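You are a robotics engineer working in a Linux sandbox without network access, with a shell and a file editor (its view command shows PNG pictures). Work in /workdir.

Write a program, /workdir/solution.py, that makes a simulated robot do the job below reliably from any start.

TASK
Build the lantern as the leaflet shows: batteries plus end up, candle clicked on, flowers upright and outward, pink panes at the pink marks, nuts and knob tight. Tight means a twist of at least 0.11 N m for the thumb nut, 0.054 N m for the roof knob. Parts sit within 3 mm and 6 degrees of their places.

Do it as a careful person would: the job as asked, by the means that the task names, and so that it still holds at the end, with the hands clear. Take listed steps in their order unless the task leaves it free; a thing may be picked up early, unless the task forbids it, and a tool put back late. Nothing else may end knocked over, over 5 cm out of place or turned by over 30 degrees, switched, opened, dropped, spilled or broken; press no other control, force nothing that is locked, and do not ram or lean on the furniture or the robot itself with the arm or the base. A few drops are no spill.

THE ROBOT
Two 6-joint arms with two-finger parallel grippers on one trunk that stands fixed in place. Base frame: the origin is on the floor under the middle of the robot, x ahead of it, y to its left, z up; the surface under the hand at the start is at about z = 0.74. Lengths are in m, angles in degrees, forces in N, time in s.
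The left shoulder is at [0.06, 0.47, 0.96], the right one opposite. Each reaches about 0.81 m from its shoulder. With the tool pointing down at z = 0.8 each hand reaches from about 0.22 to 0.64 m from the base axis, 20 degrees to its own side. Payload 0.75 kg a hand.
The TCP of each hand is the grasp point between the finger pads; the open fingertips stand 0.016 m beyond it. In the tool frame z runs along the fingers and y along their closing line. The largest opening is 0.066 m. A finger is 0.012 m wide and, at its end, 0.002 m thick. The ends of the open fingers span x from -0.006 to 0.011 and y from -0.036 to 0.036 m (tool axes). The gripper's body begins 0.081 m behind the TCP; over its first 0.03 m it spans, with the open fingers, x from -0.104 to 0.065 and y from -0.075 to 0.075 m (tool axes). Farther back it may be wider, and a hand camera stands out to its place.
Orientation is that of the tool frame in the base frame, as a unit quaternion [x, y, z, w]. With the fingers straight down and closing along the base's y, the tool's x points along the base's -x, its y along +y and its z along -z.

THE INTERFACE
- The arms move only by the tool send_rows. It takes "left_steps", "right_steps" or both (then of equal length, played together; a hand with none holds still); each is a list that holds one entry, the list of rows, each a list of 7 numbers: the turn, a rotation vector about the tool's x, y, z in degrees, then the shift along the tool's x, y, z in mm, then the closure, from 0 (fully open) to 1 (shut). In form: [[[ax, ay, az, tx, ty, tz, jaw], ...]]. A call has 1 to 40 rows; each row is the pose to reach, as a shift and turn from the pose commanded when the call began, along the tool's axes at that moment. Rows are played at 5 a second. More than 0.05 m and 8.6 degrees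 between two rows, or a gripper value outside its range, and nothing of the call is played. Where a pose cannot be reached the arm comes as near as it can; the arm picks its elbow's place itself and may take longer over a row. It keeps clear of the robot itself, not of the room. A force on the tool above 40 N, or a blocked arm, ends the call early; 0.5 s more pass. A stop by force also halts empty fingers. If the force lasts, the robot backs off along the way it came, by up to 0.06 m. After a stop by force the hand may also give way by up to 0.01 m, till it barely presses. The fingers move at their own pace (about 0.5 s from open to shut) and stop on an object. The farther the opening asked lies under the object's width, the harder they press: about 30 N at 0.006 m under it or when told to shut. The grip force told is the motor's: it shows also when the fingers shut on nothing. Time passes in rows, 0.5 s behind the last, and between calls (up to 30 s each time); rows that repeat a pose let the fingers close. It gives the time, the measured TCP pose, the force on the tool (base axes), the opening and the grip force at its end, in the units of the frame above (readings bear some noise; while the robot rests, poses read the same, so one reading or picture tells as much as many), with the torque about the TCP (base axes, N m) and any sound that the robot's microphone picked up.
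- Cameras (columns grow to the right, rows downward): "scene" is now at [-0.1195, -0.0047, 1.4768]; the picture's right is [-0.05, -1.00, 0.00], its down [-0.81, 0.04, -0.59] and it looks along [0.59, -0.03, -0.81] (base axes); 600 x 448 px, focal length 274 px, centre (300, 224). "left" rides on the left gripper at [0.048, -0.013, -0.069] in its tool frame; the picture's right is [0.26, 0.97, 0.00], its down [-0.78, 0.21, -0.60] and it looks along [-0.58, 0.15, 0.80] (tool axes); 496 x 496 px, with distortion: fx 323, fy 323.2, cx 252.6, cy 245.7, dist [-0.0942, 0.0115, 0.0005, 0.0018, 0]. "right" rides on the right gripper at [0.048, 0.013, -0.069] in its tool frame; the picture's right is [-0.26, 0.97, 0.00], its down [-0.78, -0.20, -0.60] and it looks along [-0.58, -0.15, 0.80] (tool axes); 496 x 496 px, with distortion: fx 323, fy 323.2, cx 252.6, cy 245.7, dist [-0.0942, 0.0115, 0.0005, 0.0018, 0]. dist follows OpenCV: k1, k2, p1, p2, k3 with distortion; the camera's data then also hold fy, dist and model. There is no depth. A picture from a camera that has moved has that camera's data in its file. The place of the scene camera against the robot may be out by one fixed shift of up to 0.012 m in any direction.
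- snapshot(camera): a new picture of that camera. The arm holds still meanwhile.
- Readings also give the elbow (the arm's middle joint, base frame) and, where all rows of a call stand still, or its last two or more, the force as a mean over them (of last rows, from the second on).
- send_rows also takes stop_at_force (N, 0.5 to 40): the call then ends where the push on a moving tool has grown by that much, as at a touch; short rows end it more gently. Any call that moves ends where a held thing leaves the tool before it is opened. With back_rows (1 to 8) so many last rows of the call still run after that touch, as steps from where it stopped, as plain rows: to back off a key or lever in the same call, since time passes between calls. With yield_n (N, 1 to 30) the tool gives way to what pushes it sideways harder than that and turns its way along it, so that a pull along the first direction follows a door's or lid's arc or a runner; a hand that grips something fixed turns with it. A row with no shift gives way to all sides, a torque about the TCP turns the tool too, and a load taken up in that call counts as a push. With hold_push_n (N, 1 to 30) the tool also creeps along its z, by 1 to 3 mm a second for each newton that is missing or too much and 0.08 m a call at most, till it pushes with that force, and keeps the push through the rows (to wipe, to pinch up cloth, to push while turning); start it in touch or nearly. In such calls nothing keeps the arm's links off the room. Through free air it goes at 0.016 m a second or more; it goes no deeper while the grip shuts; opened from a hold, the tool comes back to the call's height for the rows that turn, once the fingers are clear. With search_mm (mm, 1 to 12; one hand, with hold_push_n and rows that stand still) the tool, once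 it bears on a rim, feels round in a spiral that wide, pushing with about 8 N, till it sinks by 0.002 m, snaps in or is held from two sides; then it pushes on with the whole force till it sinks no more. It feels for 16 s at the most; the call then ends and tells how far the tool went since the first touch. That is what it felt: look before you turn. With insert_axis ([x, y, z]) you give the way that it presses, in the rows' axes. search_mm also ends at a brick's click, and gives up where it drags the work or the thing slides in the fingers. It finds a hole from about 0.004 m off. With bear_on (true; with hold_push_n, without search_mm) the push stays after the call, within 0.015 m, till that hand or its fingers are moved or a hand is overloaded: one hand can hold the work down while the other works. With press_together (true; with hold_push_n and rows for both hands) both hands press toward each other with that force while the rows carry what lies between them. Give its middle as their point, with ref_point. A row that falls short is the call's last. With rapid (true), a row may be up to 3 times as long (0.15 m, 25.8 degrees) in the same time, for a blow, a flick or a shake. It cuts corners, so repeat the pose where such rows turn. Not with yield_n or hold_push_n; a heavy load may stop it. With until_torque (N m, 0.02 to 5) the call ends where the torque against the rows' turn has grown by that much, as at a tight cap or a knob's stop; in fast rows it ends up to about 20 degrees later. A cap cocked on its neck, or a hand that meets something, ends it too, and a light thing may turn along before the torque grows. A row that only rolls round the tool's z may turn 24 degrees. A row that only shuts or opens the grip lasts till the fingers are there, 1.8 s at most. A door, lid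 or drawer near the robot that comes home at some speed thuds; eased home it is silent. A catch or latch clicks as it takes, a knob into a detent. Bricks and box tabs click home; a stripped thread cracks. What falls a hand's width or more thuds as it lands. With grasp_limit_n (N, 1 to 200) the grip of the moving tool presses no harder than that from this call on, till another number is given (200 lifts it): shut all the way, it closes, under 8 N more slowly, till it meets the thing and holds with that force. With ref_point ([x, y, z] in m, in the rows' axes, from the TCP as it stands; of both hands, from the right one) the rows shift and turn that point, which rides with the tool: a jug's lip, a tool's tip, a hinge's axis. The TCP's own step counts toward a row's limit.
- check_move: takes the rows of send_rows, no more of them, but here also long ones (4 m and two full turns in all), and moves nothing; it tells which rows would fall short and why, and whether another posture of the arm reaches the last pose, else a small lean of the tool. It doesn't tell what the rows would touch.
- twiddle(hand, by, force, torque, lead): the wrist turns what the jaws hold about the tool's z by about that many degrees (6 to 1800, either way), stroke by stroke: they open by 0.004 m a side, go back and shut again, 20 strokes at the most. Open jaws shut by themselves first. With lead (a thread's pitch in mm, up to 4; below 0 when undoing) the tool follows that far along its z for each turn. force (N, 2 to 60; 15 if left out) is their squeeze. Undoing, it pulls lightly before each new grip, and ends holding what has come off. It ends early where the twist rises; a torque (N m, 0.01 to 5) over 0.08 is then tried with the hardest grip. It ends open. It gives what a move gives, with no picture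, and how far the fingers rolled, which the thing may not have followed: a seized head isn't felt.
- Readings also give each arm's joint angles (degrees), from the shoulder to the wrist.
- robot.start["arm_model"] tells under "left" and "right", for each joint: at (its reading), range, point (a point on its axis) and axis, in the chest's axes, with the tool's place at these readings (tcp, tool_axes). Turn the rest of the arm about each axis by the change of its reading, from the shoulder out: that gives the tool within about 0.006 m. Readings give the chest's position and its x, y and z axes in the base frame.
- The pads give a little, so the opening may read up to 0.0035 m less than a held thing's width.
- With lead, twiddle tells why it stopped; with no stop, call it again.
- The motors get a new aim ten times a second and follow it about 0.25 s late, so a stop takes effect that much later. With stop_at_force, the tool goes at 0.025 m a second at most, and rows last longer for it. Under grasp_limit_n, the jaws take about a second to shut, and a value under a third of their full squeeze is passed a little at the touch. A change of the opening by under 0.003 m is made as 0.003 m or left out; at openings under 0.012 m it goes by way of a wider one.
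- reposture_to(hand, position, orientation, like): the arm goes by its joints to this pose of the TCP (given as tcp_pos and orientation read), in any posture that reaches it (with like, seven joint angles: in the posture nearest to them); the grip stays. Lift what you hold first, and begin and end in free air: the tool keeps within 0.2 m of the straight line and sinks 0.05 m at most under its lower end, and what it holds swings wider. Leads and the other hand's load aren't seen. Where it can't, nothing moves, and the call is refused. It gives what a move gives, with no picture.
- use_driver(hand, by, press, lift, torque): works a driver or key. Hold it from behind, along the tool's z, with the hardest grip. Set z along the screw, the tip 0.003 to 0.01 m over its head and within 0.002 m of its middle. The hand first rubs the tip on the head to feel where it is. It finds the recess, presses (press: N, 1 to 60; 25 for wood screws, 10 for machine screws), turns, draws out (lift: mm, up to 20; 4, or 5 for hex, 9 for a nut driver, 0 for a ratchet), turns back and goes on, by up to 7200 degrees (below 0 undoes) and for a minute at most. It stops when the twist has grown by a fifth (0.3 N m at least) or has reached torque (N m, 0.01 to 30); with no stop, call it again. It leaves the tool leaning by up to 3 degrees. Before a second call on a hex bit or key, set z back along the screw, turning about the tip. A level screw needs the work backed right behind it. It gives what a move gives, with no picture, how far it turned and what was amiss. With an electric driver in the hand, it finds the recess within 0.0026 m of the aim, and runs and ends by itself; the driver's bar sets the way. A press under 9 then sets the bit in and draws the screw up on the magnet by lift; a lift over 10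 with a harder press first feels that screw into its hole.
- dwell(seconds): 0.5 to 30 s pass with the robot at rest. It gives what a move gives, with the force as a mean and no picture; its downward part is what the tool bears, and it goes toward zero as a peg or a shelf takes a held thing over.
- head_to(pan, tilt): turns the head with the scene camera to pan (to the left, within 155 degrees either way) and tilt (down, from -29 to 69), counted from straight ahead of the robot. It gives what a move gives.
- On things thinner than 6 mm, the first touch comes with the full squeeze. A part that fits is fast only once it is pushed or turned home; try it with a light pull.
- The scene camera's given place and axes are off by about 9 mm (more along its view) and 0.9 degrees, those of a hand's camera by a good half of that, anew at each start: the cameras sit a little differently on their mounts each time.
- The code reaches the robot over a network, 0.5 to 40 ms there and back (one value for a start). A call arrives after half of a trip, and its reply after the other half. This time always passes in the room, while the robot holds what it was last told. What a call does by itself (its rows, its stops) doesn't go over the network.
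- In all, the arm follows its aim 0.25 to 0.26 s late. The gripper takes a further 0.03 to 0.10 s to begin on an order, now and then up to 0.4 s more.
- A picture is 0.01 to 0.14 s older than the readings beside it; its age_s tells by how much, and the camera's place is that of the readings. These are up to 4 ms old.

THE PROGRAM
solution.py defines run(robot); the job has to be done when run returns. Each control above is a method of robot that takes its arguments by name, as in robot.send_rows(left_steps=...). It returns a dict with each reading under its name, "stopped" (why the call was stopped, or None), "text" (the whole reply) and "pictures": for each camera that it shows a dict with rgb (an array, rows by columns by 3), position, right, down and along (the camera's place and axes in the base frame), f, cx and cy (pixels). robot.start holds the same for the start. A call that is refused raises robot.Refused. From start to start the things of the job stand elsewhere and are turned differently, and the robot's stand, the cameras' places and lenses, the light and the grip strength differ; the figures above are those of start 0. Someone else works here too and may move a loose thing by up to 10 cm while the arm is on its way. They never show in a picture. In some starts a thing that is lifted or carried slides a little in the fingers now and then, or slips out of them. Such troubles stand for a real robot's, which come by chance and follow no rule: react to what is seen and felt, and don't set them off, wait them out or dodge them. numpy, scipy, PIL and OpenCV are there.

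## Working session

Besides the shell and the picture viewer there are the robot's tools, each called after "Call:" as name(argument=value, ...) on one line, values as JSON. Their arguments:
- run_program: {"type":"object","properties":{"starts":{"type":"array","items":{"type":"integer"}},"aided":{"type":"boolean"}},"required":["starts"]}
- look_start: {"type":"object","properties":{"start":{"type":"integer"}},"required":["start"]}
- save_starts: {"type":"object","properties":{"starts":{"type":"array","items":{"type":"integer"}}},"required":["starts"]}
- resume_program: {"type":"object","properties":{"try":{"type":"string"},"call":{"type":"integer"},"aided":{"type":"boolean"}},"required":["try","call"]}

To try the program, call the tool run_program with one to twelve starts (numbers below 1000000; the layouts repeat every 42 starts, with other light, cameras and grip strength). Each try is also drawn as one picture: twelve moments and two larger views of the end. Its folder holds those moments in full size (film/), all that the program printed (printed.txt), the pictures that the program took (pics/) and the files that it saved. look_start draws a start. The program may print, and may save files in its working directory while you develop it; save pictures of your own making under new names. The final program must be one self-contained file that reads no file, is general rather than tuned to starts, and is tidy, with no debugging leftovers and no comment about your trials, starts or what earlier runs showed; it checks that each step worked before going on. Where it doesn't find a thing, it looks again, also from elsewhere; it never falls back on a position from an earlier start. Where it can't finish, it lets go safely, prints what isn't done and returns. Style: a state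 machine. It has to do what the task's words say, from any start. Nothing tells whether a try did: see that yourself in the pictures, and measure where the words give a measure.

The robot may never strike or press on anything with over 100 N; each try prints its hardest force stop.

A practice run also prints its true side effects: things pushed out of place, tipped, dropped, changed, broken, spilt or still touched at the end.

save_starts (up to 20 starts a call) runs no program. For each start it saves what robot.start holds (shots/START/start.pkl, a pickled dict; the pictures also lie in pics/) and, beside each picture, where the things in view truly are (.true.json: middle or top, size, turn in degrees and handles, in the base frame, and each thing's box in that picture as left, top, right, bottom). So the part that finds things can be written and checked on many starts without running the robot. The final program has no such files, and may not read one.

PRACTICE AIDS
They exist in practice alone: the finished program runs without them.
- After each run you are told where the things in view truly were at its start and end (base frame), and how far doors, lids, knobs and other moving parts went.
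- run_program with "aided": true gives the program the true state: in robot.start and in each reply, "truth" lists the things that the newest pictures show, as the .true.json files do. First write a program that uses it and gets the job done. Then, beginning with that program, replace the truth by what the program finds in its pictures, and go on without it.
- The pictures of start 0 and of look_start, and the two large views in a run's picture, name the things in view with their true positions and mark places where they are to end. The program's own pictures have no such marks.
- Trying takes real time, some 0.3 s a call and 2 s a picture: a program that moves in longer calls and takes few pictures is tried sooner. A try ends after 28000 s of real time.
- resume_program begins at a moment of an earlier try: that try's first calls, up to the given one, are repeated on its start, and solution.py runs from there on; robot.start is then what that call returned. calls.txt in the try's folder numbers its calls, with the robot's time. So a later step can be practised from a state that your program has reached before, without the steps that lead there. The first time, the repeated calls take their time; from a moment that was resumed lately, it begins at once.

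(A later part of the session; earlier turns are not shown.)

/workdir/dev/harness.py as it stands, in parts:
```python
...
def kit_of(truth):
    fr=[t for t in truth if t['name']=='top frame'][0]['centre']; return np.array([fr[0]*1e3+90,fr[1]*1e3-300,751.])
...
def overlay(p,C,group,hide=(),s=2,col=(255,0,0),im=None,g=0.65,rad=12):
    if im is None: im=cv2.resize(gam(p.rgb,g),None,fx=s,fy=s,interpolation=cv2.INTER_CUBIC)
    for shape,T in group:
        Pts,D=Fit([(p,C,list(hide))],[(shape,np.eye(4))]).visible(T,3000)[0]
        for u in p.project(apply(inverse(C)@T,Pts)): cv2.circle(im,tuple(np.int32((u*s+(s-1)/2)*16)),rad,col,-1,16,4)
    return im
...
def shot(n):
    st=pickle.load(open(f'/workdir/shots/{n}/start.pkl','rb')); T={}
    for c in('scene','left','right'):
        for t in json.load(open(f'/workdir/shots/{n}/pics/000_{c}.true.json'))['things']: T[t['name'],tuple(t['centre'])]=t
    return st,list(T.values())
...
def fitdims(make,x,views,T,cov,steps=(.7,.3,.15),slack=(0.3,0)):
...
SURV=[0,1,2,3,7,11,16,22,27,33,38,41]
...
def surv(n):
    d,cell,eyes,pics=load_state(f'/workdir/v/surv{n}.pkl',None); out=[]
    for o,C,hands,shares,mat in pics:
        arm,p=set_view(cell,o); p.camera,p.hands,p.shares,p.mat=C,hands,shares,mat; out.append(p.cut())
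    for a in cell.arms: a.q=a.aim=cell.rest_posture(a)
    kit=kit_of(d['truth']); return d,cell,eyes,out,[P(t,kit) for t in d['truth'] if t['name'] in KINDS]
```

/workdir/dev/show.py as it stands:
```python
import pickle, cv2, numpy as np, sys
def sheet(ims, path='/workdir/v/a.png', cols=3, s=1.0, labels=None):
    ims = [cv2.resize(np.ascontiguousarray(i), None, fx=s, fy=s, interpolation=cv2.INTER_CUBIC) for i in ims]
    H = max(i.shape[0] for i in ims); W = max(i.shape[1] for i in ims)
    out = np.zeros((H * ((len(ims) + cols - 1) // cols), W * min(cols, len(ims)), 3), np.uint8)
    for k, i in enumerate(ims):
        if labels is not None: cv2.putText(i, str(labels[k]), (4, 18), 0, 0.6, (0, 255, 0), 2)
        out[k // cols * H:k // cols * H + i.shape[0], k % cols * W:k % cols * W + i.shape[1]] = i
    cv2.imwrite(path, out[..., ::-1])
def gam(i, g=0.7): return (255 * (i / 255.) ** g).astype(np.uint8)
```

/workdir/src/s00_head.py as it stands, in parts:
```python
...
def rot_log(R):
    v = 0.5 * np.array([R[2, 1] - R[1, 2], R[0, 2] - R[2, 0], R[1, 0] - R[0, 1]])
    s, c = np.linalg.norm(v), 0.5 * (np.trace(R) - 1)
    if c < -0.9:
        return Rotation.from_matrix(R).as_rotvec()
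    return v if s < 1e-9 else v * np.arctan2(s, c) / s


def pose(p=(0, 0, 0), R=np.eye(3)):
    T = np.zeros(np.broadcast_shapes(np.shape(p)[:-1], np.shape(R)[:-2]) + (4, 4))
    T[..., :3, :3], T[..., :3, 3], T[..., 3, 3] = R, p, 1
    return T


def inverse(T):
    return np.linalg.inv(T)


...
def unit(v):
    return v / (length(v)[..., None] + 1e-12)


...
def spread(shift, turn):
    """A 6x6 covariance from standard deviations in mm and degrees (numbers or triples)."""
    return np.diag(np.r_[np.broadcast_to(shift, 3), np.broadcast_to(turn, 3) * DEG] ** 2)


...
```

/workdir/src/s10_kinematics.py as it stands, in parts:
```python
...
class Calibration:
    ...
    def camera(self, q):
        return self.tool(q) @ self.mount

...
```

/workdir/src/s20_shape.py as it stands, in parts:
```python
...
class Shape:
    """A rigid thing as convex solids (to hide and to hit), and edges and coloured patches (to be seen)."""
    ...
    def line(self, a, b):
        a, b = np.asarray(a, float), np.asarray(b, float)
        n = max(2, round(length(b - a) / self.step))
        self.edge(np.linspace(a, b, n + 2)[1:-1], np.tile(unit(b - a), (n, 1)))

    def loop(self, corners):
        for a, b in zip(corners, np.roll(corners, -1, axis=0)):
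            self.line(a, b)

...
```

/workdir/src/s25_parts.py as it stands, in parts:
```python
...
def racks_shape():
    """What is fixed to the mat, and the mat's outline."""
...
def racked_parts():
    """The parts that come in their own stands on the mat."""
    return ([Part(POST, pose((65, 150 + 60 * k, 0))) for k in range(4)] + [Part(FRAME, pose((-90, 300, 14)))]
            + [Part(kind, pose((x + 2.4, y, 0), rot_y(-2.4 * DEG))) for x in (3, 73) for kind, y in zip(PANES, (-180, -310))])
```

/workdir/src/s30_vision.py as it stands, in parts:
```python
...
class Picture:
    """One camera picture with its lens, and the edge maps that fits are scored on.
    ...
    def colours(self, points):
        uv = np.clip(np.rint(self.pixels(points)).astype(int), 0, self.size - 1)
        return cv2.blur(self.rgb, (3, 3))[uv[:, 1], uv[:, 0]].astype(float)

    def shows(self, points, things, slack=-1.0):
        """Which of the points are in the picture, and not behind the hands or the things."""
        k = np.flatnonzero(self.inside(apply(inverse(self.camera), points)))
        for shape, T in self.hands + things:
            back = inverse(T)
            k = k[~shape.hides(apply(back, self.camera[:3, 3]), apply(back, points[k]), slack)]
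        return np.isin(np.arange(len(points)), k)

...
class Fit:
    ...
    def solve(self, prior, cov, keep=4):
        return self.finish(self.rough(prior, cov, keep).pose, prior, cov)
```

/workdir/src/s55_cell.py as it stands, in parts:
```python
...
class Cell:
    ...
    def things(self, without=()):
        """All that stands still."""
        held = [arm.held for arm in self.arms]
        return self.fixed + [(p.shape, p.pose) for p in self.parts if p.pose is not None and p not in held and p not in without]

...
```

```bash
cd /workdir/dev; python - <<'EOF'
from harness import *
ims=[]
for n in (0,7,33,41):
    d,cell,eyes,pics,parts=surv(n)
    # orthophoto at table height
    x,y=np.meshgrid(np.arange(420,-300,-1.6),np.arange(560,-560,-1.6),indexing='ij'); G=np.c_[x.ravel(),y.ravel(),0*x.ravel()-11]
    best=np.zeros(len(G)); out=np.zeros((len(G),3))
    for p in pics:
        s=p.shows(G,[])*unit(p.camera[:3,3]-G)[:,2]; k=s>best; out[k]=p.colours(G[k]); best=np.maximum(best,s)
    im=np.uint8(out).reshape(*x.shape,3).copy()
    for X in (200,0,-200): cv2.line(im,(0,int((420-X)/1.6)),(20,int((420-X)/1.6)),(255,0,0),2)
    ims.append(im)
sheet(ims,cols=2,labels=(0,7,33,41))
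EOF
```

```text
(no output)
```

View /workdir/v/a.png

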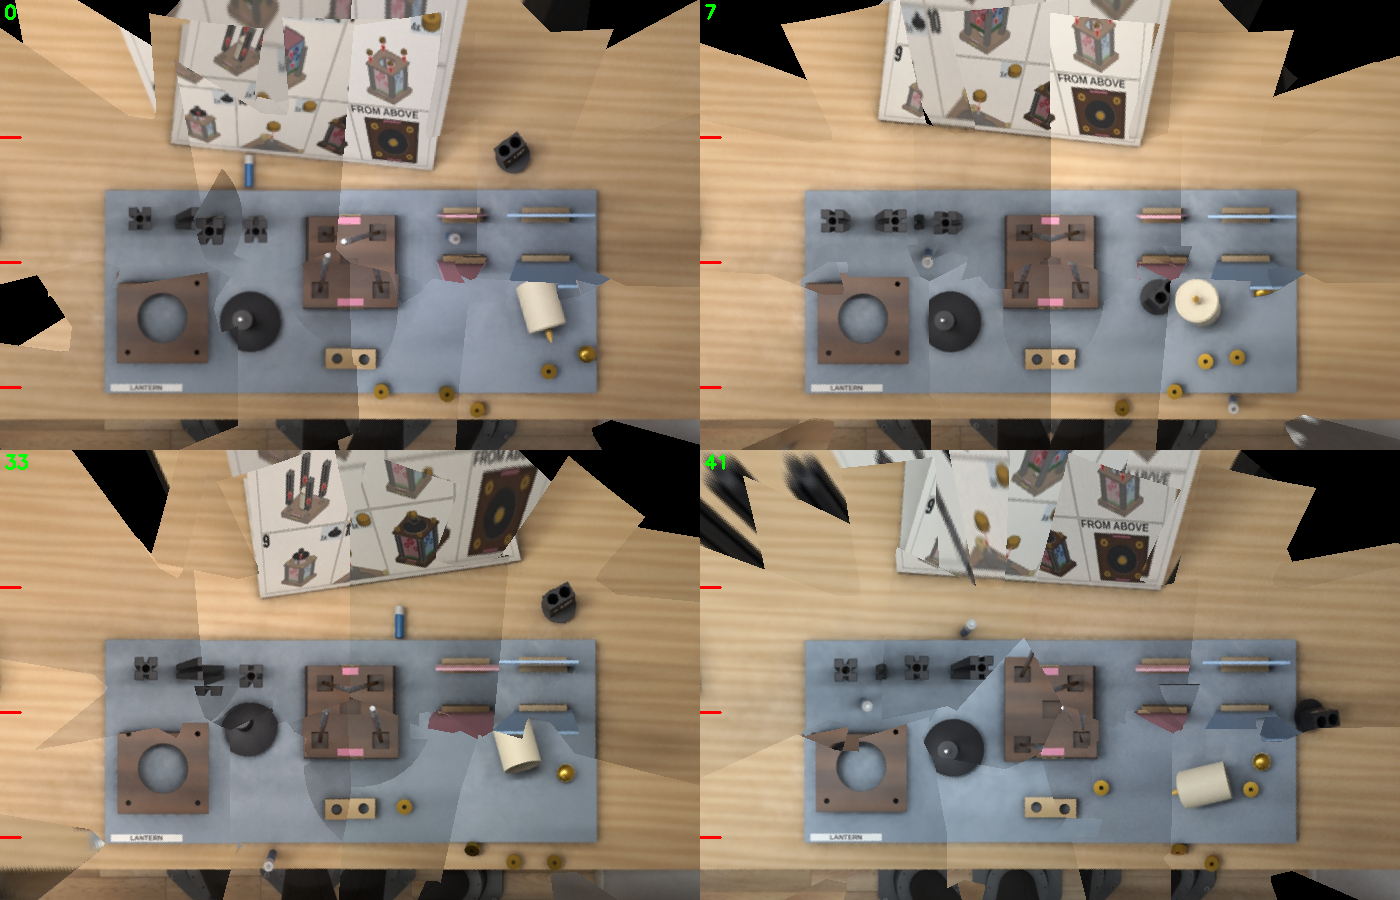

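```bash
cd /workdir/dev; python - <<'EOF'
from harness import *
names=set()
for n in range(42):
    st,T=shot(n); names|={t['name'] for t in T}
print(names)
ims=[]
for n in (0,7,33,41):
    st,T=shot(n); ims.append(st['pictures']['scene']['rgb'])
sheet(ims,cols=2,s=1.5,labels=(0,7,33,41))
EOF
```

```text
{'thumb nut', 'candle', 'battery', 'lantern roof', 'battery holder', 'corner post', 'pink flower pane', 'blue flower pane', 'top frame'}
```

View /workdir/v/a.png

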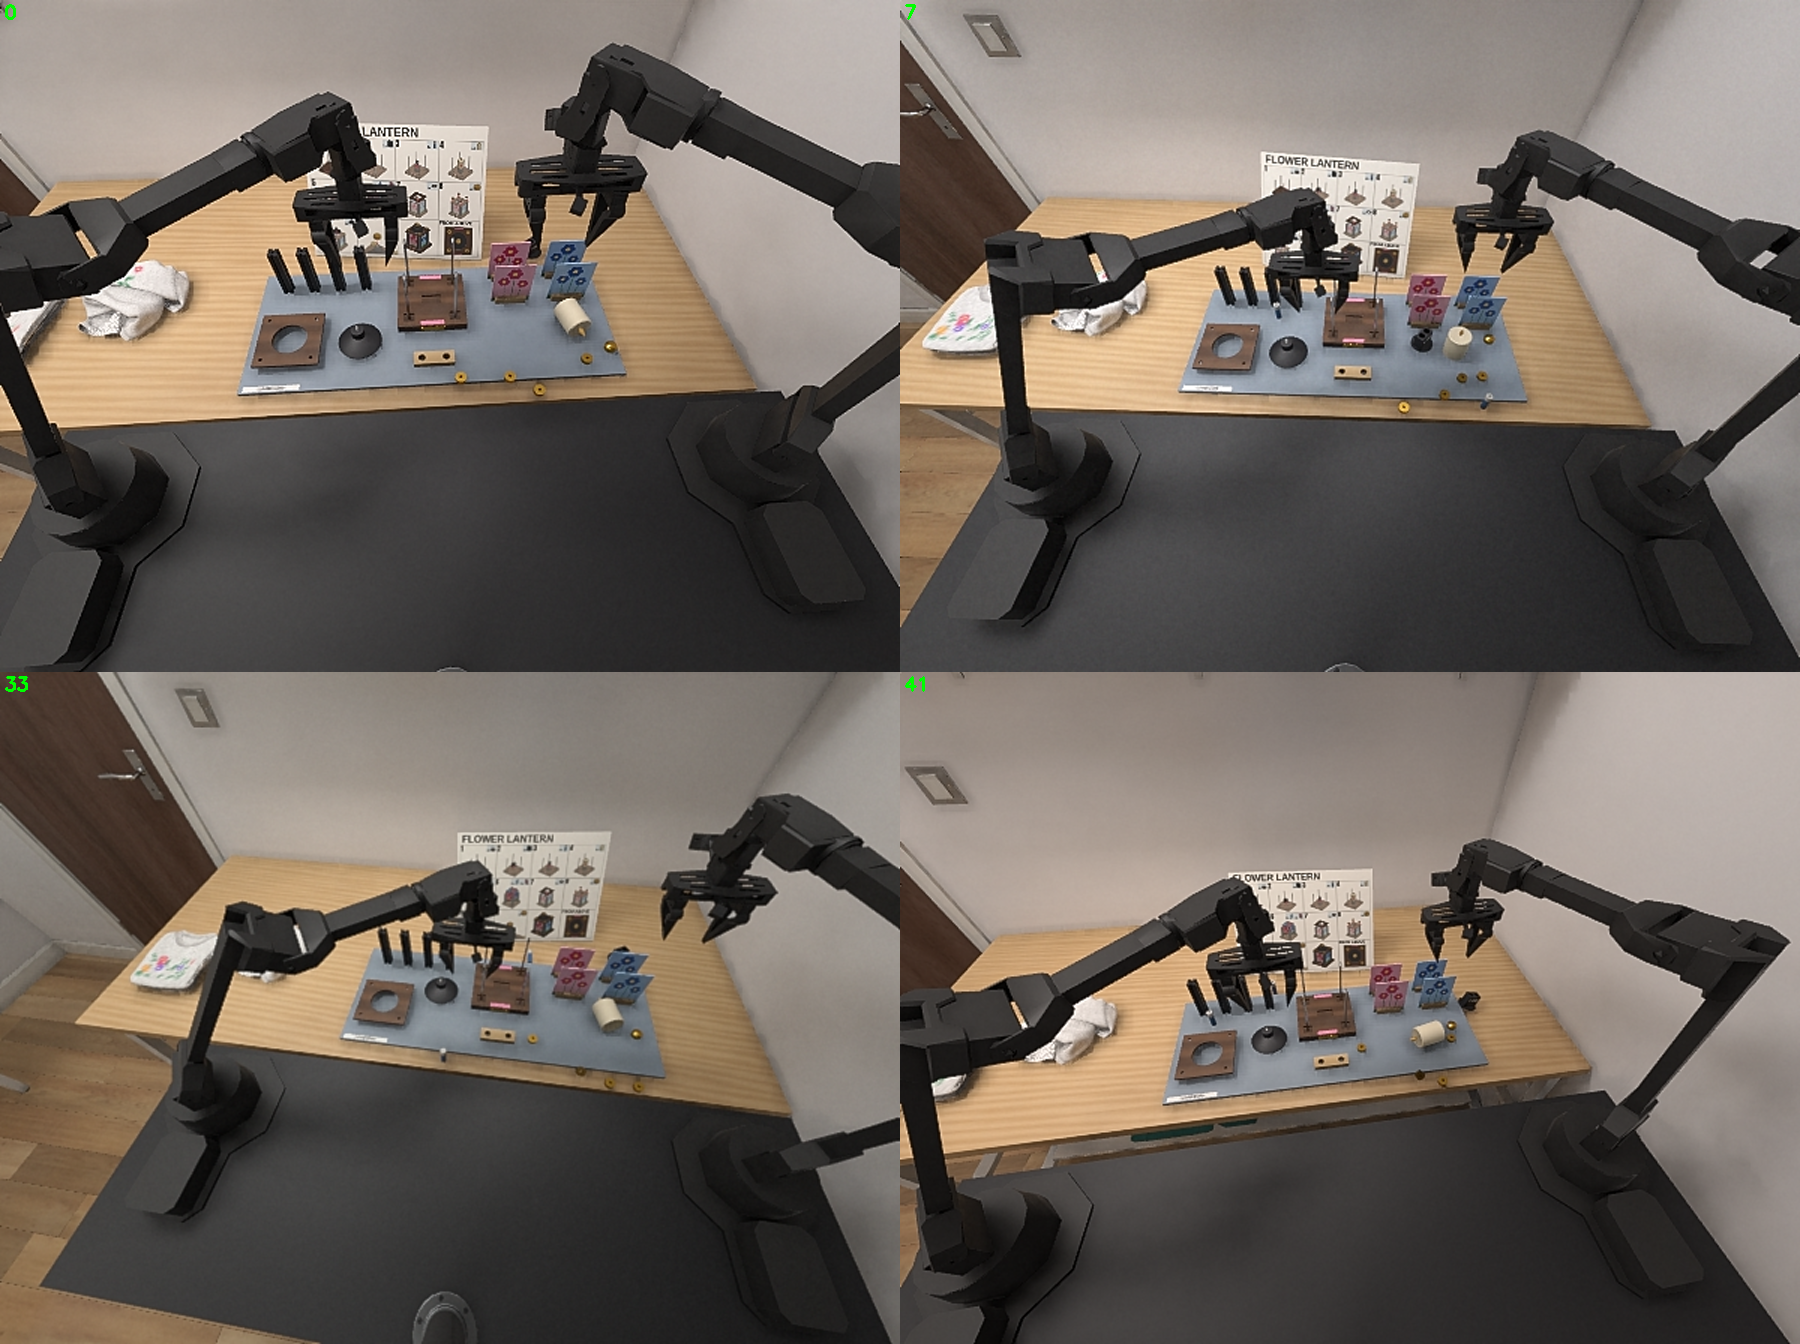

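```bash
cd /workdir/dev; cat > leaf.py <<'EOF'
from harness import *
def board(W,H,lean,z0=-11):
    s=Shape(8.); a=lean*DEG; s.loop(np.array([(0,-W/2,z0),(0,W/2,z0),(H*np.sin(a),W/2,z0+H*np.cos(a)),(H*np.sin(a),-W/2,z0+H*np.cos(a))])); return s
ims=[]
for n in SURV[:8]:
    d,cell,eyes,pics,parts=surv(n); sc=Picture(d['scene'])
    group = [(racks_shape(), np.eye(4)), (BASE.shape, np.eye(4))] + [(part.shape, part.pose) for part in racked_parts()]
    m=Fit([(sc,sc.told,[])],group).solve(d['kit'],spread((10,10,6),(.7,.7,1.5)),4); sc.camera=inverse(m.pose)@sc.told
    fit=Fit([(sc,sc.camera,[])],[(board(420,297,20),np.eye(4))])
    b=max((fit.solve(pose((190,y,0)),spread((25,40,.5),(.1,2,7)),6) for y in(-60,60)),key=lambda m:m.share)
    for p in pics: p.hide=p.hands+cell.things()[3:]
    print(n,m.share,b.share,b.pose[:3,3],rot_log(b.pose[:3,:3])/DEG)
    use=[sc]+[pics[k] for k in(0,5,6,11)]
    x,T=fitdims(board,[420,297,20],use,b.pose,spread((8,8,.3),(.05,.05,1.5)),(4,2,1),(1,0))
    ims.append(overlay(sc,sc.camera,[(board(*x),T)],s=2,rad=16)[100:500,350:950])
sheet(ims,cols=3)
EOF
python leaf.py
```

```text
0 0.6837254370923884 0.6763091792449583 [191.37  76.2    0.01] [ 0.    1.16 -6.01]
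dims [426. 303.  28.] share [0.84 0.79 0.5  0.96 0.74] pose [174.24  79.76   0.02] [ 0.02 -0.    1.  ]
1 0.6224019278680865 0.6369180598952632 [232.12 -10.02   0.  ] [-0.   -0.15 12.05]
dims [418. 302.  27.] share [0.78 0.85 0.44 0.84 0.97] pose [213.62 -14.33   0.05] [-0. -0.  1.]
2 0.7137280336626249 0.6839742603534633 [223.29   0.55  -0.03] [-0.06  0.67 13.27]
dims [424. 302.  28.] share [0.89 0.95 0.56 0.81 0.55] pose [208.83  -4.27  -0.01] [0.01 0.   1.  ]
3 0.6371496820951379 0.6498282165328625 [225.73  60.88   0.  ] [  0.     0.79 -11.67]
dims [416. 304.  28.] share [0.69 0.25 0.96 0.92 0.94] pose [219.69  59.45   0.18] [ 0.01 -0.    1.  ]
7 0.6421370099992192 0.6695693661054081 [232.43  64.06   0.05] [-0.    0.95 -6.48]
dims [416. 305.  28.] share [0.74 0.35 0.64 0.76 0.53] pose [217.18  62.85   0.05] [ 0.02 -0.    1.  ]
11 0.6150159892742172 0.6535596511021796 [234.47 -18.35   0.11] [-0.    1.13 -7.23]
dims [425. 304.  28.] share [0.84 0.96 0.29 0.63 0.51] pose [216.98 -13.58   0.15] [ 0.02 -0.    1.  ]
16 0.6468249243253296 0.6536129043721268 [231.74  31.47   0.05] [-0.01  0.58 15.76]
dims [424. 302.  28.] share [0.86 0.65 0.92 0.96 0.98] pose [212.98  24.63   0.24] [0.01 0.   1.  ]
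22 0.6645522554136071 0.6196683952502299 [186.05 -14.43   0.05] [-0.    1.1   0.94]
dims [425. 303.  28.] share [0.84 0.91 0.57 0.68 0.55] pose [167.41 -15.61   0.07] [0.02 0.   1.  ]
```

View /workdir/v/a.png

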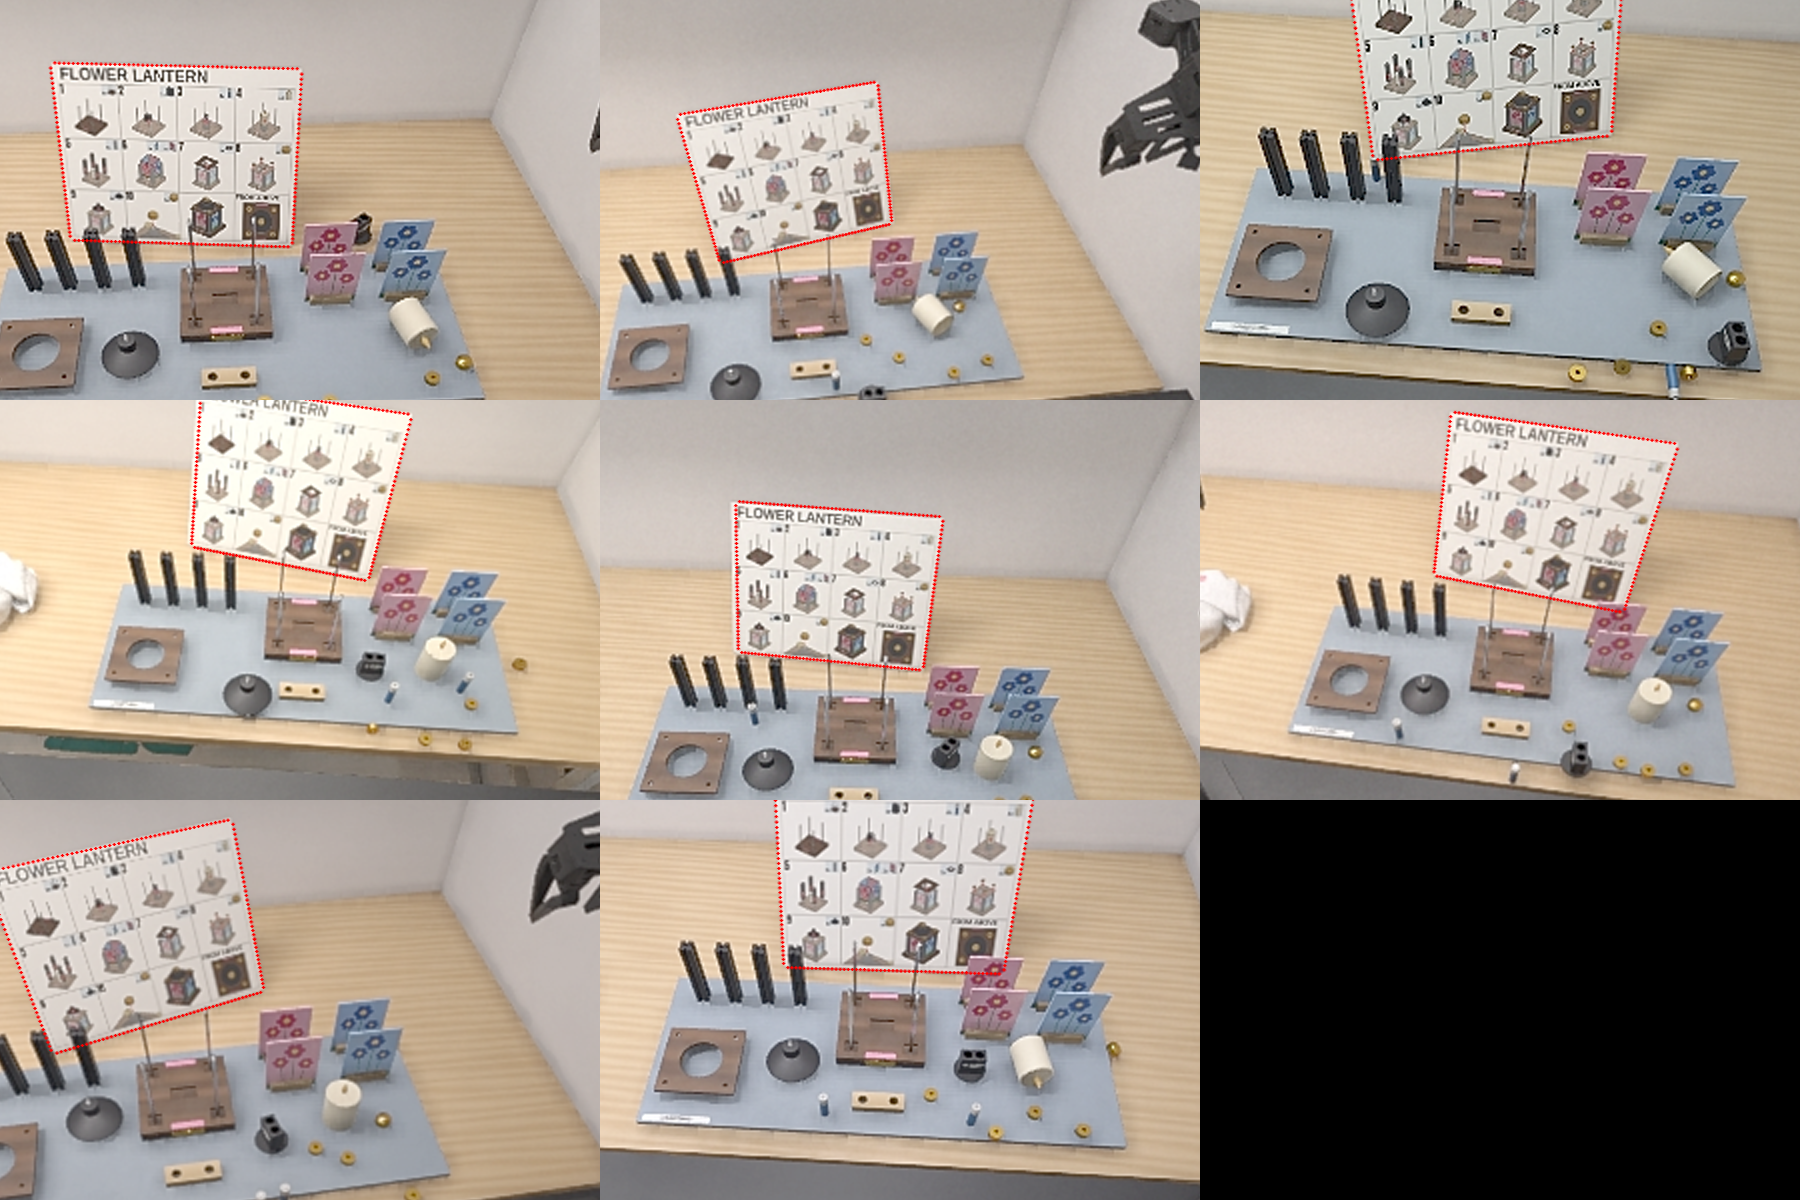

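```bash
cd /workdir/dev; python - <<'EOF'
from harness import *
ims=[]
for n in SURV:
    d,cell,eyes,pics,parts=surv(n); sc=Picture(d['scene'])
    group = [(racks_shape(), np.eye(4)), (BASE.shape, np.eye(4))] + [(part.shape, part.pose) for part in racked_parts()]
    m=Fit([(sc,sc.told,[])],group).solve(d['kit'],spread((10,10,6),(.7,.7,1.5)),4); sc.camera=inverse(m.pose)@sc.told
    out=[]
    for x in (-200,0,200):
        y=np.arange(-400,-900,-2.); c=sc.colours(np.c_[0*y+x,y,0*y-11]); a=np.log(c[:,0]/c[:,2]); k=np.argmax(np.convolve(a<a[5:25].mean()-.22,np.ones(8),'valid')==8); out.append(y[k])
    print(n,kit_of(d['truth']),out,np.array(out)+kit_of(d['truth'])[1])
    if n in (0,33,3): ims+= [pics[9].rgb,pics[10].rgb]
sheet(ims,cols=3)
EOF
```

```text
0 [480.   0. 751.] [np.float64(-650.0), np.float64(-650.0), np.float64(-400.0)] [-650. -650. -400.]
1 [480.   0. 751.] [np.float64(-650.0), np.float64(-648.0), np.float64(-400.0)] [-650. -648. -400.]
2 [480.   0. 751.] [np.float64(-650.0), np.float64(-648.0), np.float64(-400.0)] [-650. -648. -400.]
3 [530. -50. 751.] [np.float64(-652.0), np.float64(-652.0), np.float64(-400.0)] [-702. -702. -450.]
7 [480.   0. 751.] [np.float64(-650.0), np.float64(-654.0), np.float64(-400.0)] [-650. -654. -400.]
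11 [480.   0. 751.] [np.float64(-660.0), np.float64(-660.0), np.float64(-400.0)] [-660. -660. -400.]
16 [480.   0. 751.] [np.float64(-650.0), np.float64(-652.0), np.float64(-400.0)] [-650. -652. -400.]
22 [480.   0. 751.] [np.float64(-652.0), np.float64(-648.0), np.float64(-400.0)] [-652. -648. -400.]
27 [480. -50. 751.] [np.float64(-652.0), np.float64(-652.0), np.float64(-400.0)] [-702. -702. -450.]
33 [480. -50. 751.] [np.float64(-652.0), np.float64(-656.0), np.float64(-400.0)] [-702. -706. -450.]
38 [530.   0. 751.] [np.float64(-652.0), np.float64(-652.0), np.float64(-400.0)] [-652. -652. -400.]
41 [530. -50. 751.] [np.float64(-650.0), np.float64(-656.0), np.float64(-400.0)] [-700. -706. -450.]
```

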